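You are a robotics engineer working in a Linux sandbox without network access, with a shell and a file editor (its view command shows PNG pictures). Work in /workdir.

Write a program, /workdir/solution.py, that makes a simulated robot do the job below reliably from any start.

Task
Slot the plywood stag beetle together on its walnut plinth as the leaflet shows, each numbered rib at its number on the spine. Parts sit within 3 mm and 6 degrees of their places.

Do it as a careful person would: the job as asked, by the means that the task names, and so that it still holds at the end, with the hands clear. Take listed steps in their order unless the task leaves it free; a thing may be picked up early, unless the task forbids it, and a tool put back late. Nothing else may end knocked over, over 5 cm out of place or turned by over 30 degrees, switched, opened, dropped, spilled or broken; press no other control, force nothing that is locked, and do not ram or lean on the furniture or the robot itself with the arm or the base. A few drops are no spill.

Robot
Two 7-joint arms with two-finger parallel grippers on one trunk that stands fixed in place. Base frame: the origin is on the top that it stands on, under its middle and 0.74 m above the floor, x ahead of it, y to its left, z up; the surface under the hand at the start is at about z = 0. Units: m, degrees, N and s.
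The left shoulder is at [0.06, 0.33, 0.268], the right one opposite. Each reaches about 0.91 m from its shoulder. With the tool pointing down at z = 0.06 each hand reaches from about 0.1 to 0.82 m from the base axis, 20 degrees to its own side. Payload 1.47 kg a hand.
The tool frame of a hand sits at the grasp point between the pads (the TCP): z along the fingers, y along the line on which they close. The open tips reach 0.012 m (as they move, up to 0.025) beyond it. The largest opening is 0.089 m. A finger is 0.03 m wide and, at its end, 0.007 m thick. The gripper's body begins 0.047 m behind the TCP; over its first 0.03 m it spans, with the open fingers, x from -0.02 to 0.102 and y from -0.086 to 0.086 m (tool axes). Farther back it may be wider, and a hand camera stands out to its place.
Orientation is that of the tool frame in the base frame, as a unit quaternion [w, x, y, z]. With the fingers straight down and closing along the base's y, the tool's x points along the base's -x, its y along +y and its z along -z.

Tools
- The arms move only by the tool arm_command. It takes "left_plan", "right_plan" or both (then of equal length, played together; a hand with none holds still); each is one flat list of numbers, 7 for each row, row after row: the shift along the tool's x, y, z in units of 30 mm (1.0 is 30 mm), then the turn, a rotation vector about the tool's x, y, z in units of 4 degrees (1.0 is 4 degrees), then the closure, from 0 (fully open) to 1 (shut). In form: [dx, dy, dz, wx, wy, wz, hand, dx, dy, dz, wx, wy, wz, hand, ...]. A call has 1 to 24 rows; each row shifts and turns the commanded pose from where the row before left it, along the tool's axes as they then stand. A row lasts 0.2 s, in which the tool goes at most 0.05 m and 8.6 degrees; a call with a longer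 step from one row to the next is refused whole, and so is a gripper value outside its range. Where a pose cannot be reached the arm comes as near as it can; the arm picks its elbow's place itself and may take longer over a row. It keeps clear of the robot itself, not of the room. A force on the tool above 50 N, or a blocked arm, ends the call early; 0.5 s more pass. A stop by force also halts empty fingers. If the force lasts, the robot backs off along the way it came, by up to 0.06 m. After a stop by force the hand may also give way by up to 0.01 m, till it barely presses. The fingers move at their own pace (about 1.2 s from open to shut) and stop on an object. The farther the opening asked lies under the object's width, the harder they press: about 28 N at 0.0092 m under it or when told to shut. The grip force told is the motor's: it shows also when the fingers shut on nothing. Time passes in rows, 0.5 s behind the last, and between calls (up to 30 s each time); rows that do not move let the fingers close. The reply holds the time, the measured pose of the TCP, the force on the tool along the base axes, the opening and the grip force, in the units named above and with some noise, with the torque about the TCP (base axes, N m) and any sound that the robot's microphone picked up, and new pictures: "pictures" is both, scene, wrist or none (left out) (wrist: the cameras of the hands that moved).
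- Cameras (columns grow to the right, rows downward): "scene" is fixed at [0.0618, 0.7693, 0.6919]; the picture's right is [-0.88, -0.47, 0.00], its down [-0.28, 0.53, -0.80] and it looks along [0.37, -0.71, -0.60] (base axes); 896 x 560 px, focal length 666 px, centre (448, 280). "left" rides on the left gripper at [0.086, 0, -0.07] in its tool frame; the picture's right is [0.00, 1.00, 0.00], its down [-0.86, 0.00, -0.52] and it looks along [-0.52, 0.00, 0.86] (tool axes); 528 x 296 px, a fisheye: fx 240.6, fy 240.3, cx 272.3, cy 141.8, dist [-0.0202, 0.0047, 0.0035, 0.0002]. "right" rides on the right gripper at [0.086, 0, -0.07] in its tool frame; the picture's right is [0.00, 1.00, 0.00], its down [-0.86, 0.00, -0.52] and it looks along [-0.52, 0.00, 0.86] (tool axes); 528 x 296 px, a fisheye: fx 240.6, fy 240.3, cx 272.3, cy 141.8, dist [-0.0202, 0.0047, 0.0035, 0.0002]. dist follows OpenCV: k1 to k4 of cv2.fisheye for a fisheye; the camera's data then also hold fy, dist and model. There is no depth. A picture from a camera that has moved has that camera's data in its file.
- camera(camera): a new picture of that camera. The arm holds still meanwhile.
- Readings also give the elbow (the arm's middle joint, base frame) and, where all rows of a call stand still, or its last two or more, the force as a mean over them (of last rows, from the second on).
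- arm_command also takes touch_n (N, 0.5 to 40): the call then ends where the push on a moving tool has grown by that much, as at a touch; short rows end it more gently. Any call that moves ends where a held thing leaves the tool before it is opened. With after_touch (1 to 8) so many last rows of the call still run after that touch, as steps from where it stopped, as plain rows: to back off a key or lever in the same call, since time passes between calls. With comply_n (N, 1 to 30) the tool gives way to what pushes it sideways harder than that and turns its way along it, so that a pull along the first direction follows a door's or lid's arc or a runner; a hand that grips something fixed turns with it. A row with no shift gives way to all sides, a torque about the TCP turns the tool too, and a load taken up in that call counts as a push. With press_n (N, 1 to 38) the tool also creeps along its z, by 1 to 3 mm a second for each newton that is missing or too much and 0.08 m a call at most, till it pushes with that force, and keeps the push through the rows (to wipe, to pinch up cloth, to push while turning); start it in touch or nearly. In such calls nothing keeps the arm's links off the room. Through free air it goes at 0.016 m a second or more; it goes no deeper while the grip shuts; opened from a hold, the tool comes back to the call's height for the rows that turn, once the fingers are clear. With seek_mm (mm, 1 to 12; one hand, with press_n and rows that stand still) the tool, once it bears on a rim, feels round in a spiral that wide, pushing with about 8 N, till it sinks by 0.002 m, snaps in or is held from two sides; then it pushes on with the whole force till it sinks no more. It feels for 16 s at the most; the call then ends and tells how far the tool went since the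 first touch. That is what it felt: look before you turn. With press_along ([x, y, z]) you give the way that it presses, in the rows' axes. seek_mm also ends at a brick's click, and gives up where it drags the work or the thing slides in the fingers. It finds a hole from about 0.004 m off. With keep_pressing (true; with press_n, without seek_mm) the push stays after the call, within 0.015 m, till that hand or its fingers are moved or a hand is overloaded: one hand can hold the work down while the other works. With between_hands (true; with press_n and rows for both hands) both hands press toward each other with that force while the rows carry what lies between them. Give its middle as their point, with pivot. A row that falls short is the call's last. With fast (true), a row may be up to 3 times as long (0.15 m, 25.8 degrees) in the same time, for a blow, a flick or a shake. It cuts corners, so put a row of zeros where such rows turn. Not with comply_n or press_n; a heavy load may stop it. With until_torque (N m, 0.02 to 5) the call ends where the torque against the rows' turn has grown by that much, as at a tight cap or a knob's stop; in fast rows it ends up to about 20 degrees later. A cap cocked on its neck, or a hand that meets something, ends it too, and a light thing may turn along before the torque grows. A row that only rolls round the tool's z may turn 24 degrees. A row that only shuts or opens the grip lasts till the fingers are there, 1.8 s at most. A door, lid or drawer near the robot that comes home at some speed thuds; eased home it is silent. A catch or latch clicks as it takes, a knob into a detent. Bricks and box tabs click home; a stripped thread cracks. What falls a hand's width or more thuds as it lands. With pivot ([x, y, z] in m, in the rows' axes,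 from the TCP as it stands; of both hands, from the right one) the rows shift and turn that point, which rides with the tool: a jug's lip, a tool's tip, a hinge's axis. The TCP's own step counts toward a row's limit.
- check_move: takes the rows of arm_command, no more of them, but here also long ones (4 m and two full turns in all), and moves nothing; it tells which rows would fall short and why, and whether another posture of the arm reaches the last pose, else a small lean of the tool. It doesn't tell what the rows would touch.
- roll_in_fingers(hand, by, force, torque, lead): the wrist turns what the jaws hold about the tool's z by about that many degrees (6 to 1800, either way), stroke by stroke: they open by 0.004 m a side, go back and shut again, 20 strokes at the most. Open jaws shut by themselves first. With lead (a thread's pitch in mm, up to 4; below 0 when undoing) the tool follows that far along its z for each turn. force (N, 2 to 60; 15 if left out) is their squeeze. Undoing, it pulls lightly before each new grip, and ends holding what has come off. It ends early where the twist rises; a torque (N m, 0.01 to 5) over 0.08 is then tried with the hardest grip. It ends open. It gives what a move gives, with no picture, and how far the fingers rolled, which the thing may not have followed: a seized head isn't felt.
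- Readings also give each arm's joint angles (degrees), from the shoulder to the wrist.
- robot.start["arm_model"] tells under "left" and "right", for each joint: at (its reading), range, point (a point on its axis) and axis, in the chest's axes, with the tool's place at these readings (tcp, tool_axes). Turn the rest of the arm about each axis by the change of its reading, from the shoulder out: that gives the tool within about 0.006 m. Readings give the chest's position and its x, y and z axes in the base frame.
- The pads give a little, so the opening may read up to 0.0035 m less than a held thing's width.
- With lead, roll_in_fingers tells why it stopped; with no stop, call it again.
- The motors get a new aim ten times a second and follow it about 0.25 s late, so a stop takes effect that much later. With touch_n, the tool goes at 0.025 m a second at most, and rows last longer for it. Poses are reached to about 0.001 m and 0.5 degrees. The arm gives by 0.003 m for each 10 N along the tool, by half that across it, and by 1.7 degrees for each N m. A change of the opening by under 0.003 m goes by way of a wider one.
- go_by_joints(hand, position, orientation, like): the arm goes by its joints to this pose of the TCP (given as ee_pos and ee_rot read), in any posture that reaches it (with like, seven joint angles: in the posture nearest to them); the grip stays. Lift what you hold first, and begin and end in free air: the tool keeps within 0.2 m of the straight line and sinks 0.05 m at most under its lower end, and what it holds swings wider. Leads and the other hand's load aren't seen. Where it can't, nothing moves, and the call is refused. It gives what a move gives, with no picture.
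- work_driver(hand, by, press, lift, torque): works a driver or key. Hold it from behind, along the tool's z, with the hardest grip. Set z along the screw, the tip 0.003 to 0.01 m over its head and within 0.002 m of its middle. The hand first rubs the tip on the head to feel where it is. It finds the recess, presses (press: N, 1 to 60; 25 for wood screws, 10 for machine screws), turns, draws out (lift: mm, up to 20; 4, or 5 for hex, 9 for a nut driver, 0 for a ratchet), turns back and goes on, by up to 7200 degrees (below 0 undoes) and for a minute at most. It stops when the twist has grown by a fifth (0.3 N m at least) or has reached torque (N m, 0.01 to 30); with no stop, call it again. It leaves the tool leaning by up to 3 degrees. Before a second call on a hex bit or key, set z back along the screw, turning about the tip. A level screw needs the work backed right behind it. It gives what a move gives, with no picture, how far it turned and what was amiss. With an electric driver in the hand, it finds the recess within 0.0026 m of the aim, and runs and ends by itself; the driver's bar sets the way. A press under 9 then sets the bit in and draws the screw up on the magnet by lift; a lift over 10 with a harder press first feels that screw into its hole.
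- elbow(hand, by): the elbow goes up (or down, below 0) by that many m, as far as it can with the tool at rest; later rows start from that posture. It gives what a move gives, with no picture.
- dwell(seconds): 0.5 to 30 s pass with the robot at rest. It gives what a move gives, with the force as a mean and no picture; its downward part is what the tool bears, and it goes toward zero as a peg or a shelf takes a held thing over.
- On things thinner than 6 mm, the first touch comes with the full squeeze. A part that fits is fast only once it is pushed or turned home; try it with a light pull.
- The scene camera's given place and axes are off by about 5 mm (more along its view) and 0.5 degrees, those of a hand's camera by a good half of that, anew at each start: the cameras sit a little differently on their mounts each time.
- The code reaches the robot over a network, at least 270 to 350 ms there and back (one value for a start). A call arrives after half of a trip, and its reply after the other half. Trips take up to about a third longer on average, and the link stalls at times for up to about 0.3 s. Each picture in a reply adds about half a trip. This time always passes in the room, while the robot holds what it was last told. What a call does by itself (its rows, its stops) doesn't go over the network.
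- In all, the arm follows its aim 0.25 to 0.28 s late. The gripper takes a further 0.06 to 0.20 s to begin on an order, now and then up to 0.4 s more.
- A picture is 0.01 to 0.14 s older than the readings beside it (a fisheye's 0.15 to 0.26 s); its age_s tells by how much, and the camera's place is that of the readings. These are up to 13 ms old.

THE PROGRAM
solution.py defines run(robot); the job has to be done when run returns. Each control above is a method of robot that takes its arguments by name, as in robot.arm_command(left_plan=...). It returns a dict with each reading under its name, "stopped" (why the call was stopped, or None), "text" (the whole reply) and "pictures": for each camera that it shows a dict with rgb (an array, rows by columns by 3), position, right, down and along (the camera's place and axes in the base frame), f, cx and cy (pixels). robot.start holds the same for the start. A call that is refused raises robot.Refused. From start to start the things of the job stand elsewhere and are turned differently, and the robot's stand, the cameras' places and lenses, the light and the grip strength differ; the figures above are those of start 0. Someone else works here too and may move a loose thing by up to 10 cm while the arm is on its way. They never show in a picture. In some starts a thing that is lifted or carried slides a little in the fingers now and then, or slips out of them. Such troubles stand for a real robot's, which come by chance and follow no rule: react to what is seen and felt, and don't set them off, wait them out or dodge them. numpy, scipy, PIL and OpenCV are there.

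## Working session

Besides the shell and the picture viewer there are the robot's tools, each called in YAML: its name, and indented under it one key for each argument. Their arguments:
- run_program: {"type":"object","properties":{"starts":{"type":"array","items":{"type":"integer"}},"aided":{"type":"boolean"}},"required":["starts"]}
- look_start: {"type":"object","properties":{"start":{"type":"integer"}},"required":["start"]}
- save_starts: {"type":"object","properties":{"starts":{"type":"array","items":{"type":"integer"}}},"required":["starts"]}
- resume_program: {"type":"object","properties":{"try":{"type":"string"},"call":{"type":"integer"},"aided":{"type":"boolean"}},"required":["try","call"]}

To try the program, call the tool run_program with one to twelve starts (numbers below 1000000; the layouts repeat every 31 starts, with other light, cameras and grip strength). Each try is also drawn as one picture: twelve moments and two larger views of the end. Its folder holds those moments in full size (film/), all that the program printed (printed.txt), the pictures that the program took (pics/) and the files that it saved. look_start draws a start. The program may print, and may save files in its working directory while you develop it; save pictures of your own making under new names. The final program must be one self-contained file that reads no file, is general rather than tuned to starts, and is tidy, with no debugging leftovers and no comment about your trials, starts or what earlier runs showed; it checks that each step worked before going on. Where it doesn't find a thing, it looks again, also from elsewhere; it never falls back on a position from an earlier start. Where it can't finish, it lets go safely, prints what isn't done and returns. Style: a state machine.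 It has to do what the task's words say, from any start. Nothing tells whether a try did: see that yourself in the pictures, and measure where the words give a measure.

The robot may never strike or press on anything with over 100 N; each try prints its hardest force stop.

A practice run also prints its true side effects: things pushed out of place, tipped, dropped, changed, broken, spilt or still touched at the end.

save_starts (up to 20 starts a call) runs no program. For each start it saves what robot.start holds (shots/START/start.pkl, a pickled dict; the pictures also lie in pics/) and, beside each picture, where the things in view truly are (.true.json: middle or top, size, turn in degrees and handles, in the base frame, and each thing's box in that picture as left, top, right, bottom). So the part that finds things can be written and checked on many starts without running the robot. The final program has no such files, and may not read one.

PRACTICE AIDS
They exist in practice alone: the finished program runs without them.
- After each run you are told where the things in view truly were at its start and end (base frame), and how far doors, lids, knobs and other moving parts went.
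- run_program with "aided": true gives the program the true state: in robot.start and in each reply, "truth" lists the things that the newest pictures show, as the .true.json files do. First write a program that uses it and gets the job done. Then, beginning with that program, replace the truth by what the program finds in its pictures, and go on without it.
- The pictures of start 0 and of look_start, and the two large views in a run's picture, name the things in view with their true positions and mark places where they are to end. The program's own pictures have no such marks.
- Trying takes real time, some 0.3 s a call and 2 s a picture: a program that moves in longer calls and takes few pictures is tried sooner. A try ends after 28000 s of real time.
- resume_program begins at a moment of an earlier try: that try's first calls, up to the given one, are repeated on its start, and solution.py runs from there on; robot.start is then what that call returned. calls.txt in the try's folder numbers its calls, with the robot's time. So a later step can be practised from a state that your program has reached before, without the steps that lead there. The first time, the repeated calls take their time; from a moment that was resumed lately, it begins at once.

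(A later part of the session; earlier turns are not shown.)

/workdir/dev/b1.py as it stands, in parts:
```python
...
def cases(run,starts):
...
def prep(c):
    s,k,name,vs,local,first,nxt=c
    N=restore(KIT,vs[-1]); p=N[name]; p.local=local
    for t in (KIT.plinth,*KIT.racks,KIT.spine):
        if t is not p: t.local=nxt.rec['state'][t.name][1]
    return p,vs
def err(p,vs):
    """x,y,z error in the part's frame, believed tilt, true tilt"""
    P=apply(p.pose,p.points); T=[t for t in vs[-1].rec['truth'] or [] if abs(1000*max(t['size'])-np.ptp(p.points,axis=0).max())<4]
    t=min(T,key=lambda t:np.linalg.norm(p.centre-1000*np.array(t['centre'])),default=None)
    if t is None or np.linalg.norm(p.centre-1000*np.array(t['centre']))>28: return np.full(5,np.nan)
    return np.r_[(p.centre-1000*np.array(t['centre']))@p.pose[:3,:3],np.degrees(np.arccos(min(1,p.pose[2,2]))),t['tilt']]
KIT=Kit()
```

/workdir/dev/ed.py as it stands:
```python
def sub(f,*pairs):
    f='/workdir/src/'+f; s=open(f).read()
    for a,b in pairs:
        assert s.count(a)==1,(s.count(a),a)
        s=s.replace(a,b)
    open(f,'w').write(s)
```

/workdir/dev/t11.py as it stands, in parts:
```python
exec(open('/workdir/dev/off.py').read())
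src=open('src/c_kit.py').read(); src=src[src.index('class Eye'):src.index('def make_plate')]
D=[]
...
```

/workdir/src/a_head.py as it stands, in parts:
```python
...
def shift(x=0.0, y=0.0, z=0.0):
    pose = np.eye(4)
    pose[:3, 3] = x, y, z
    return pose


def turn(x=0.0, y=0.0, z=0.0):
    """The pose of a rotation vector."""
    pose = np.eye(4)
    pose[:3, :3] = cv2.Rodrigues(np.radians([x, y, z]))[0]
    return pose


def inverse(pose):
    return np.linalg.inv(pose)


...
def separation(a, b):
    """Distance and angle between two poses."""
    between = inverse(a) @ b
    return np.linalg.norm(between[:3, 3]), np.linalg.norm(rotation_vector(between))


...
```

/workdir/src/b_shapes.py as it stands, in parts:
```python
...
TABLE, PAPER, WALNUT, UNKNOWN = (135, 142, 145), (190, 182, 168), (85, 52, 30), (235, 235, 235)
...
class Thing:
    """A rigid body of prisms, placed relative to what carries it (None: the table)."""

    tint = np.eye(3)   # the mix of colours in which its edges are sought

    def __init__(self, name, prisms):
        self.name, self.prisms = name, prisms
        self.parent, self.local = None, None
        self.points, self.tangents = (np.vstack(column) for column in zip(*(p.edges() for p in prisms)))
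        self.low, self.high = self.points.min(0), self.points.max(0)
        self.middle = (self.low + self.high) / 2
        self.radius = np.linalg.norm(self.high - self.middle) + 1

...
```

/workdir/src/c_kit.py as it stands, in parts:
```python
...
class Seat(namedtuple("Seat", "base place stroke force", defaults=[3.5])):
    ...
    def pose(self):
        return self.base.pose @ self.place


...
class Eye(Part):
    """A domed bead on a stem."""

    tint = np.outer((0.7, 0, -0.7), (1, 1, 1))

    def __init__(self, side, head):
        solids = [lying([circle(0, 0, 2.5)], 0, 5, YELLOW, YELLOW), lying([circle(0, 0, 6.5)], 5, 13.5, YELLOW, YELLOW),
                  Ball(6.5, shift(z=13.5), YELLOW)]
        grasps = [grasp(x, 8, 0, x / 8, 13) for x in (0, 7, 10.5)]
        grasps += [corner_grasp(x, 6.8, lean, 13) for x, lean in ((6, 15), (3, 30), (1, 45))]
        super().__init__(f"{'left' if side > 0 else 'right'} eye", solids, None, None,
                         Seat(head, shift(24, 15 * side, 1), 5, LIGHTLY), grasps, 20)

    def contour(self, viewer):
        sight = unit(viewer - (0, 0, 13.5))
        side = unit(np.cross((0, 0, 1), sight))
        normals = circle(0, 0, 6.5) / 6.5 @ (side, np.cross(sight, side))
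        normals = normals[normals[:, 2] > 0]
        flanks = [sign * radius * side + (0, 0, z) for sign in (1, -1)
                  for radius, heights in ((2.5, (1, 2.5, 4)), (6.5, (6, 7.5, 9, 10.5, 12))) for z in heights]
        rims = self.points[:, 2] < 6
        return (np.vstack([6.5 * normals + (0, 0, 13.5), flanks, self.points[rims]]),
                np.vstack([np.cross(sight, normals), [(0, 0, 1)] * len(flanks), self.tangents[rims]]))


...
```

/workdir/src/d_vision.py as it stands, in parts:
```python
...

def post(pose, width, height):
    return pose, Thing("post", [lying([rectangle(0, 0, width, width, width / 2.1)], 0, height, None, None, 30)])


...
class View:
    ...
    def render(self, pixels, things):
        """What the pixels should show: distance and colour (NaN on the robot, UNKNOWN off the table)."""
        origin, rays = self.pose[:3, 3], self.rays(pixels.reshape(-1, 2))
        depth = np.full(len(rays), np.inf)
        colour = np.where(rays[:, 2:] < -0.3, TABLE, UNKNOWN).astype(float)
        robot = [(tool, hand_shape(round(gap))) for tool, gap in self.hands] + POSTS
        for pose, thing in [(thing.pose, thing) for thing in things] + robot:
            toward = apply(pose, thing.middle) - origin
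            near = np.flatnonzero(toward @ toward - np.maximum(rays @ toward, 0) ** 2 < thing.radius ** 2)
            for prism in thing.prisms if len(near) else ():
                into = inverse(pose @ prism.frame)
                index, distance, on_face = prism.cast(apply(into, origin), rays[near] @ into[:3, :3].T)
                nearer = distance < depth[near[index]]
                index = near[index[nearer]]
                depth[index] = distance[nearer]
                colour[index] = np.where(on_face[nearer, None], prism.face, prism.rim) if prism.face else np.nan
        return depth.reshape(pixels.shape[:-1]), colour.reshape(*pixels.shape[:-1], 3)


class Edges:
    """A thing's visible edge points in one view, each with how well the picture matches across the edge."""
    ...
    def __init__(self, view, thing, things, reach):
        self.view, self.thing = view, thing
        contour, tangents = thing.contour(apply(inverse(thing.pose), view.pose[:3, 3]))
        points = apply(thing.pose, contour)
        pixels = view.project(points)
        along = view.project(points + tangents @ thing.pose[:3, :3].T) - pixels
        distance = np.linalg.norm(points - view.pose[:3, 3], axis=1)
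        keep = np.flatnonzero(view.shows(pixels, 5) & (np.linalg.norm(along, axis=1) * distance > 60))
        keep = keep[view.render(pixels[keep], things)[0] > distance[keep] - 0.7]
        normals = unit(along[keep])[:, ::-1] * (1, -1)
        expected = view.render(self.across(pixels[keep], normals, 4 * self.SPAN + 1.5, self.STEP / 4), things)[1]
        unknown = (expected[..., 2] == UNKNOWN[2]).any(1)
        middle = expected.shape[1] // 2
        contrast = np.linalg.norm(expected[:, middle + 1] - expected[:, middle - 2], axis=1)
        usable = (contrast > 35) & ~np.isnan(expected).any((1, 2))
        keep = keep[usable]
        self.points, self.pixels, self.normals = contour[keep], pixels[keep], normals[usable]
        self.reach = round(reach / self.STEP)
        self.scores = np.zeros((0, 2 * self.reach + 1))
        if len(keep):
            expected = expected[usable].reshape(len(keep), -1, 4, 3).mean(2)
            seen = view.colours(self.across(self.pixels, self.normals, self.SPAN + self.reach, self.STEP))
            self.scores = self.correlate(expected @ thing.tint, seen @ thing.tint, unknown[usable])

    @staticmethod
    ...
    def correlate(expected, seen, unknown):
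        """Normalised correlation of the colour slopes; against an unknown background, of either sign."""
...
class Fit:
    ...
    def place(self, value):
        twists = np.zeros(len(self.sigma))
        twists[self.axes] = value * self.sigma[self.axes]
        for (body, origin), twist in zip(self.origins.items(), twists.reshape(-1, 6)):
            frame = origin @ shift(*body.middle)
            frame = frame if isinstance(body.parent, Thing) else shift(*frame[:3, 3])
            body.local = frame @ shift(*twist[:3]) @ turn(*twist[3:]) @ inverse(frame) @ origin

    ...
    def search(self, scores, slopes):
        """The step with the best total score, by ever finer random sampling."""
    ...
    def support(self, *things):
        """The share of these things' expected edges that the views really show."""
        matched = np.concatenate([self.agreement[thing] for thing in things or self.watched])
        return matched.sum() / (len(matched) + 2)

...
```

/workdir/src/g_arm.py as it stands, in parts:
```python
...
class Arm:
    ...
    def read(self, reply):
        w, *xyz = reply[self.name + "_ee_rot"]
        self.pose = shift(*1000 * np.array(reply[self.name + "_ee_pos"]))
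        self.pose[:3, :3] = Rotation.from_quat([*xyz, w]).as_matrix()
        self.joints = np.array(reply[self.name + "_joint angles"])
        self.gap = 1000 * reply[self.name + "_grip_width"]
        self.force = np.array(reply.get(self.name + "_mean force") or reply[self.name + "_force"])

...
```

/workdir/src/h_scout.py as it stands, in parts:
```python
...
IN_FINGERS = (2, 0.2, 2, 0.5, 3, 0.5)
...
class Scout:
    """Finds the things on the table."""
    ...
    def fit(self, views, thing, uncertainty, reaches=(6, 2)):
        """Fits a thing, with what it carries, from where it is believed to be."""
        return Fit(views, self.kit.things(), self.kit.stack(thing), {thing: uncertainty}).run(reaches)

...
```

```bash
cd /workdir
cat > /tmp/q.py <<'EOF'
exec(open('/workdir/dev/b1.py').read())
C=cases('019',[0,1,2,3,4,5,8,9,10,12,13]); sc=Scout(KIT,[])
base=Edges.correlate
CH=np.eye(3)-1/3
def both(g):
    return staticmethod(lambda e,s,u: np.maximum(base(e,s,u),base(g*e@CH,g*s@CH,u&False)))
def soft(k,g):
    M=g*(np.eye(3)-k/3)
    return staticmethod(lambda e,s,u: np.where(u[:,None],base(e,s,u),base(e@M,s@M,u&False)))
for nm,c_ in [('base',staticmethod(base)),('both1',both(1)),('both1.6',both(1.6)),('soft.6',soft(0.6,1.7)),('soft.75',soft(0.75,2))][int(sys.argv[1])::2]:
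    Edges.correlate=c_; R={}
    for c in C:
        p,vs=prep(c); e0=err(p,vs); l=p.local; b=p.centre
        if not c[5] or e0[2]>1.3: continue
        f=sc.fit(vs,p,IN_FINGERS,(3,2)); d=(p.centre-b)@p.pose[:3,:3]
        p.local=shift(3,0,-7)@turn(y=8)@l; j=sc.fit(vs,p,(0.5,0,0.5,0,0.5,0),(2,))
        R.setdefault(str(p.prisms[0].face),[]).append((f.support(),j.support(),d[0],d[2]))
    for k,r in R.items():
        r=np.array(r); print(nm,k,np.percentile(r[:,0],(0,10,50)),np.percentile(r[:,1],(50,90,100)),r[:,2:].std(0))
EOF
export OMP_NUM_THREADS=1; (python /tmp/q.py 0 >/tmp/a.txt 2>&1 & python /tmp/q.py 1 > /tmp/b.txt 2>&1; wait); sort -k2 /tmp/a.txt /tmp/b.txt
```

```text
base (135, 102, 55) [0.5  0.66 0.84] [0.14 0.24 0.56] [0.49 0.5 ]
soft.6 (135, 102, 55) [0.5  0.67 0.87] [0.13 0.23 0.56] [0.48 0.58]
soft.75 (135, 102, 55) [0.53 0.68 0.89] [0.13 0.24 0.5 ] [0.5 0.6]
both1 (135, 102, 55) [0.53 0.8  0.92] [0.17 0.29 0.56] [0.5  0.39]
both1.6 (135, 102, 55) [0.53 0.8  0.92] [0.17 0.29 0.56] [0.52 0.4 ]
soft.75 (190, 135, 15) [0.47 0.5  0.8 ] [0.2  0.6  0.73] [0.19 0.16]
soft.6 (190, 135, 15) [0.47 0.5  0.8 ] [0.2  0.61 0.73] [0.19 0.17]
base (190, 135, 15) [0.47 0.53 0.8 ] [0.2  0.61 0.73] [0.19 0.18]
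both1 (190, 135, 15) [0.47 0.53 0.8 ] [0.2  0.61 0.73] [0.19 0.18]
both1.6 (190, 135, 15) [0.47 0.53 0.8 ] [0.2  0.61 0.73] [0.19 0.18]
soft.75 (33, 20, 8) [0.53 0.77 0.94] [0.14 0.23 0.34] [0.46 0.42]
base (33, 20, 8) [0.58 0.77 0.93] [0.16 0.23 0.35] [0.43 0.4 ]
soft.6 (33, 20, 8) [0.59 0.79 0.94] [0.15 0.23 0.34] [0.46 0.4 ]
both1 (33, 20, 8) [0.61 0.82 0.95] [0.17 0.26 0.39] [0.45 0.39]
both1.6 (33, 20, 8) [0.66 0.83 0.95] [0.17 0.26 0.41] [0.46 0.39]
soft.75 (55, 45, 38) [0.67 0.69 0.76] [0.23 0.27 0.27] [0.2  0.27]
soft.6 (55, 45, 38) [0.75 0.77 0.85] [0.24 0.29 0.31] [0.22 0.28]
base (55, 45, 38) [0.81 0.84 0.88] [0.25 0.31 0.32] [0.22 0.27]
both1 (55, 45, 38) [0.84 0.86 0.89] [0.29 0.35 0.36] [0.22 0.28]
both1.6 (55, 45, 38) [0.84 0.86 0.89] [0.29 0.36 0.37] [0.22 0.28]
soft.6 (70, 20, 5) [0.63 0.76 0.85] [0.18 0.31 0.44] [0.45 0.39]
base (70, 20, 5) [0.63 0.77 0.86] [0.19 0.31 0.44] [0.42 0.37]
soft.75 (70, 20, 5) [0.64 0.72 0.81] [0.18 0.28 0.44] [0.49 0.44]
both1 (70, 20, 5) [0.73 0.82 0.91] [0.21 0.32 0.41] [0.43 0.37]
both1.6 (70, 20, 5) [0.78 0.84 0.91] [0.21 0.33 0.44] [0.42 0.37]
```

```bash
cd /workdir && cat > /tmp/e.py <<'EOF'
exec(open('/workdir/dev/ed.py').read())
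sub('d_vision.py',
('''            self.scores = self.correlate(expected @ thing.tint, seen @ thing.tint, unknown[usable])
''','''            self.scores = self.correlate(expected @ HUE, seen @ HUE, np.zeros(len(keep), bool))
            if not thing.glossy:
                self.scores = np.maximum(self.scores, self.correlate(expected, seen, unknown[usable]))
'''),
('''

def post(''','''HUE = 1.6 * (np.eye(3) - 1 / 3)   # takes the grey, and with it the shadows on the table, out of a colour


def post('''))
sub('b_shapes.py',('''    tint = np.eye(3)   # the mix of colours in which its edges are sought
''','''    glossy = False   # then only its hue tells where its edges are
'''))
sub('c_kit.py',('''    tint = np.outer((0.7, 0, -0.7), (1, 1, 1))
''','''    glossy = True
'''))
EOF
python /tmp/e.py; head -8 src/d_vision.py; cat > /tmp/q.py <<'EOF'
exec(open('/workdir/dev/b1.py').read())
C=cases('019',[9,10,12]); sc=Scout(KIT,[])
for c in C:
    p,vs=prep(c); e0=err(p,vs); l=p.local; b=p.centre
    f=sc.fit(vs,p,IN_FINGERS,(6,3,2))
    if f.support()>0.75 and math.dist(b,p.centre)<1.3: continue
    arm=p.parent; F=[f]; t0=time.time()
    for drop in (2,7,12,17):
        for a in (0,-8,8,-17,17):
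            p.local=inverse(arm.pose)@shift(z=-drop)@arm.pose@l@shift(*p.middle)@turn(*a*l[1,:3])@shift(*-p.middle)
            F.append(sc.fit(vs,p,(2.5,0.2,2.5,0.5,5,0.5),(6,3,2)))
    sco=lambda f:f.agreement[p].sum()-(~f.agreement[p]).sum()
    F.sort(key=sco); out=[]
    for g in F[::-1]:
        g.place(g.value); out.append((sco(g),g.support(),p.pose))
    g=F[-1]; g.place(g.value); sc.fit(vs,p,(2.5,0.2,2.5,0.5,5,0.5),(2,2))
    second=next((o for o in out if max(separation(o[2],p.pose))>4),(0,0))
    print(c[0],c[1],p.name[:12],e0[[2,4]].round(1),'first %.2f %d'%(f.support(),sco(f)),'best %d %.2f'%out[0][:2],'other %d %.2f'%second[:2],err(p,vs).round(1),((p.centre-b)@p.pose[:3,:3]).round(1),'%.1fs'%(time.time()-t0))
EOF
python /tmp/q.py | tr -s ' ' | sed 's/nan //g'
```

```text
# ---------------------------------------------------------------- cameras and model fitting

CAMERA_MOUNT = shift(86, 0, -70) @ turn(y=-31.1) @ turn(z=90)
LENS_ANGLE = 1.06   # radians from the axis within which the fisheye shows a picture
HUE = 1.6 * (np.eye(3) - 1 / 3)   # takes the grey, and with it the shadows on the table, out of a colour


def post(pose, width, height):
9 35 wide leg arc [6.6 0. ] first 0.98 165 best 167 0.98 other 57 0.66 [-1.4 0.1 -0.2 0.4 0. ] [-2.1 -0. -6.9] 3.1s
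9 37 wide leg arc [7.1 0. ] first 0.98 161 best 162 0.99 other 58 0.66 [ 0. -0.1 -0.1 0.1 0. ] [-1.1 0.2 -7.3] 3.0s
9 54 spine [0. 0.] first 0.95 346 best 346 0.95 other -31 0.46 [-0.6 -0.1 0.9 0.4 0. ] [-1.1 0.1 0.9] 6.7s
9 59 rib 1 [3.3 4. ] first 0.89 59 best 61 0.90 other 48 0.84 [-0.5 -0.3 1. 3.6 4. ] [-0.4 -0.1 -2.3] 1.8s
9 61 rib 1 [2.9 7. ] first 0.73 29 best 29 0.73 other 16 0.62 [-0. -0.2 0.7 6.4 7. ] [ 0. -0.1 -2.2] 1.8s
9 63 rib 1 [3. 2.] first 0.85 55 best 55 0.85 other 39 0.78 [ 1. -0.4 0.4 1.9 2. ] [ 0.5 -0.2 -2.7] 1.9s
9 65 rib 1 [ 3.2 14. ] first 0.90 50 best 50 0.90 other 37 0.81 [-0.7 -0.4 0.9 14. 14. ] [-0.3 -0.2 -2.3] 1.6s
9 67 rib 1 [ 4.4 16. ] first 0.94 56 best 64 0.97 other 46 0.83 [-0.2 0.2 0.9 16.5 16. ] [ 0.6 -0.1 -3.5] 1.7s
9 69 rib 1 [4. 2.] first 0.83 42 best 46 0.87 other 29 0.73 [-0.4 -0.2 0.4 2.5 2. ] [ 0.3 -0.1 -3.6] 1.8s
9 74 rib 2 [ 8.4 16. ] first 0.49 -1 best 81 0.92 other 33 0.65 [ 0.4 0.1 0.2 17.3 16. ] [ 2.9 -0.1 -7.7] 2.5s
9 76 rib 2 [8.3 0. ] first 0.36 -24 best 94 0.88 other 21 0.59 [-0.3 0.1 0.7 0.4 0. ] [ 2.3 -0.1 -7.2] 2.5s
9 116 left wing ra [2.2 4. ] first 0.84 80 best 82 0.84 other -14 0.43 [ 0.5 -0.6 0.4 3.7 4. ] [-0.5 -0. -1.9] 2.9s
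9 121 right wing r [nan] first 0.68 35 best 36 0.68 other 7 0.53 [nan] [-0.7 -0.1 0.3] 2.9s
10 76 rib 8 [3.5 7. ] first 0.81 21 best 21 0.81 other 9 0.64 [-1. -0.4 -0.2 4.2 7. ] [-0.7 0. -3.7] 1.8s
12 31 narrow leg a [5.4 1. ] first 0.98 121 best 128 0.98 other 75 0.82 [ 0.5 -0.2 -0.1 0.7 1. ] [ 0.7 0.1 -5.5] 2.7s
12 33 narrow leg a [5.9 0. ] first 0.98 133 best 134 0.98 other 46 0.66 [-0.2 0.5 0.3 0.3 0. ] [ 0.5 0. -5.6] 2.7s
12 58 rib 4 [15.8 6. ] first 0.59 10 best 41 0.90 other 37 0.86 [-0.4 -0.6 3. 7.9 6. ] [ -0.5 0.2 -13. ] 2.7s
12 60 rib 4 [16.3 3. ] first 0.54 6 best 43 0.94 other 37 0.84 [-0.4 0.2 0.9 2.7 3. ] [ 0.3 0.1 -15.6] 2.7s
12 62 rib 4 [16.7 5. ] first 0.39 -8 best 40 0.87 other 40 0.87 [ 3.5 0.4 0.8 17.5 5. ] [ 7.1 0.1 -15.6] 2.7s
12 64 rib 4 [16. 2.] first 0.47 -1 best 48 0.94 other 47 0.91 [ 0.1 -0.1 0.2 1.3 2. ] [ -0.5 0.1 -15.9] 2.7s
12 66 rib 4 [15.8 1. ] first 0.48 0 best 48 0.93 other 46 0.92 [ 0.4 -0.1 -0. 1. 1. ] [ -0.4 0.1 -15.8] 2.7s
12 86 rib 8 [1.7 4. ] first 0.95 82 best 84 0.96 other 60 0.83 [0.3 0. 0. 3.3 4. ] [-0. 0.1 -1.7] 2.3s
12 91 neck [2.9 3. ] first 0.85 30 best 35 0.92 other 33 0.90 [ 0. -0.2 0.1 4.6 3. ] [ 0.4 0. -2.9] 1.1s
```

```bash
cd /workdir && cat > /tmp/e.py <<'EOF'
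exec(open('/workdir/dev/ed.py').read())
sub('d_vision.py',('0, height, None, None, 30)','0, height, UNKNOWN, UNKNOWN, 30)'),('(NaN on the robot, UNKNOWN off the table)','(NaN on the hands, UNKNOWN off the table)'))
EOF
python /tmp/e.py; cat > dev/taps.py <<'EOF'
import glob,re,sys,collections
T=collections.defaultdict(list)
for f in sorted(glob.glob(f'/workdir/runs/{sys.argv[1]}_start*/log.txt'),key=lambda f:int(re.search(r'start(\d+)',f)[1])):
    s=re.search(r'start(\d+)',f)[1]; B=open(f).read().split('\n== ')
    for b,n in zip(B,B[1:]):
        if b.startswith('insert'): k=b.count('touch_n'); T[b.split('\n')[0][7:]].append(str(k) if k<4 else '%d%s(s%s)'%(k,'!' if n.startswith('recover') else '',s))
for k,v in T.items(): print(k,*v)
EOF
python dev/taps.py 019; sh(){ awk -v p="== insert $2" 'index($0,p){c++} c=='${3:-1}' && index($0,p){f=1;print;next} /^==/{f=0} f' runs/019_start$1/log.txt | grep -E "touch_n|==" | tr -s ' ' | sed "s/{'touch_n.*} at//; s/ gap.*//; s/.* r[0-9]* //" | head -${4:-7}; }; sh 8 "wide leg"; sh 8 "wide leg" 2;  sh 2 "narrow leg"; sh 2 "narrow leg" 2; sh 3 title;  sh 3 title 2; sh 9 head 1; sh 9 head 4 12
```

```text
wide leg arch 1 8(s1) 9(s2) 6(s3) 6(s4) 4(s5) 9!(s8) 1 2 9!(s10) 5(s10) 6(s12) 2
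medium leg arch 3 2 8(s2) 3 1 9!(s5) 2 6(s8) 2 2 3 2
narrow leg arch 3 1 16!(s2) 4(s2) 6(s3) 2 9(s5) 5(s8) 9!(s9) 1 2 10!(s12) 1 1
spine 6(s0) 1 1 1 6(s4) 1 1 2 10(s10) 1 1
rib 1 2 2 2 2 2 2 2 10!(s9) 2 2 3 5(s13)
rib 2 2 2 2 2 2 2 2 2 2 4(s12) 2
rib 3 2 3 4(s2) 4(s3) 11!(s4) 2 4(s5) 2 2 5(s10) 2 3
rib 4 2 2 2 2 3 2 2 2 2 11!(s12) 11!(s12) 5(s12) 2
rib 5 4(s0) 2 5(s2) 3 5(s4) 6(s5) 2 5(s9) 5(s10) 5(s12) 2
rib 6 9(s0) 2 2 3 11(s4) 2 2 2 2 2 2
rib 7 2 5(s1) 9(s2) 5(s3) 2 4(s5) 3 4(s9) 4(s10) 4(s12) 4(s13)
rib 8 2 3 1 3 2 2 2 2 3 5(s10) 2 2
neck 1 1 1 1 1 5(s5) 10!(s8) 1 1 1
left wing rail 6(s0) 4(s1) 5(s2) 5(s3) 3 5(s5) 4(s8) 6(s9) 2
right wing rail 6(s0) 2 2 5(s3) 2 3 5(s8) 8(s9) 5(s12)
head 2 3 4(s3) 2 2 3 12!(s9) 12!(s9) 11!(s9) 6(s9) 2
left eye 1 1 3 3 1 1 1
right eye 1 1 1 1 10!(s5) 8(s5) 1 1
title plate 9(s1) 1 1 1 9!(s3) 1 3 9!(s5) 2 2 9!(s12) 9!(s12) 4(s12)
feeler 3 3 2 5(s5) 2 2
== insert wide leg arch
 [315.4 178.4 85.8] err [0. 0. 0.] F [-0.1 -0.3 -0.8]
 [314.5 179. 86.8] err [0. 0. 0.] F [0.8 0.2 1.1]
 [316.2 177.5 85.8] err [0. 0. 0.] F [-0.1 0.6 -0.1]
 [314.8 179.6 86.4] err [0. 0. 0.] F [-1.1 -0.6 -0.5]
 [314.8 178.7 86.6] err [0. 0. 0.] F [ 0.5 -0.5 0.1]
 [315.7 177.5 85.7] err [0. 0. 0.] F [-0.4 -0.2 0.3]
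== insert wide leg arch
 [315.2 179.1 74.8] err [ 0.4 -0. 1. ] F [-0.2 0.1 1.8]
== insert narrow leg arch
 [204.7 120.2 84.5] err [0. 0. 0.] F [-0.2 0.6 -0.5]
 [203.9 120.3 84.5] err [0. 0. 0.] F [-0.2 0.6 -0.4]
 [204.5 120.1 85.2] err [0. 0. 0.] F [-0.1 -0.2 0.1]
 [204.8 121.1 85.9] err [0. 0. 0.] F [-0.3 0.7 0.5]
 [203.2 120.8 85.1] err [0. 0. 0.] F [ 0.2 0. -0.4]
 [204.5 119.9 85. ] err [0. 0. 0.] F [1.1 0.4 0.3]
== insert narrow leg arch
 [204.9 119.3 84.7] err [0. 0. 0.] F [-0.2 -0.3 0.1]
 [205. 119.7 85.5] err [0. 0. 0.] F [-1.1 -0.3 1.4]
 [204.6 119.7 83.5] err [0. 0. 0.] F [-0.4 -0.4 -0.4]
 [204.6 119.7 73.5] err [0.1 0.1 0.4] F [-0.1 0. -0.1]
== insert title plate
 [254.1 275.2 53.5] err [0. 0. 0.] F [-0.8 0.2 0.1]
 [253.6 275.5 54. ] err [0. 0. 0.] F [ 0.8 -0.3 -0.4]
 [253.1 275. 53.8] err [0. 0. 0.] F [ 0.6 -0.3 0.3]
 [254.4 276. 54.4] err [0. 0. 0.] F [ 0. -0.8 0.8]
 [252.4 275.2 54.5] err [0. 0. 0.] F [-0.4 -0.3 0.4]
 [254.1 275.4 53.6] err [0. 0. 0.] F [-0.6 -1. 0.2]
== insert title plate
 [254. 274.8 43.3] err [ 0.2 -0.9 0.7] F [ 0.1 -1.2 2.2]
== insert head
 [161.5 -40.4 121.4] err [0. 0. 0.] F [-0.8 0.5 0.3]
 [161.7 -40. 119. ] err [0. 0. 0.] F [-0.1 0.9 -0.6]
 [161.4 -40.3 115.1] err [0. 0. 0.] F [-0.3 1.7 -1.5]
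 [161.9 -40.2 115.4] err [0. 0. 0.] F [-1.4 1.1 0.8]
 [161.8 -40. 116.2] err [0. 0. 0.] F [-0.3 -0.6 -1.3]
 [161.2 -40.4 116.6] err [0. 0. 0.] F [-0.9 0.8 -0.4]
== insert head
 [160.1 -37.8 129. ] err [0. 0. 0.] F [ 0.2 -1.1 0.1]
 [159.5 -38.6 128.8] err [0. 0. 0.] F [-0.2 -0.2 1.6]
 [159.6 -38.8 128.9] err [0. 0. 0.] F [-0.2 -0.5 0.1]
 [161. -37.5 129.8] err [0. 0. 0.] F [-0.4 0.8 -0.3]
 [159.3 -39.4 120.1] err [ 0.3 -1.2 -0.3] F [-0.5 0.9 -0.1]
 [159.5 -38.2 110.2] err [0. 0. 0.] F [-0.3 0.7 0.2]
```

```bash
cd /workdir; ls; wc -l src/*.py
```

```text
dev
lib_truth.py
log.txt
mk.sh
pics
runs
shots
solution.py
src
start0
   74 src/a_head.py
  172 src/b_shapes.py
  225 src/c_kit.py
  220 src/d_vision.py
  116 src/e_survey.py
  169 src/f_reach.py
  292 src/g_arm.py
  186 src/h_scout.py
  164 src/i_plan.py
  188 src/j_job.py
 1806 total
```

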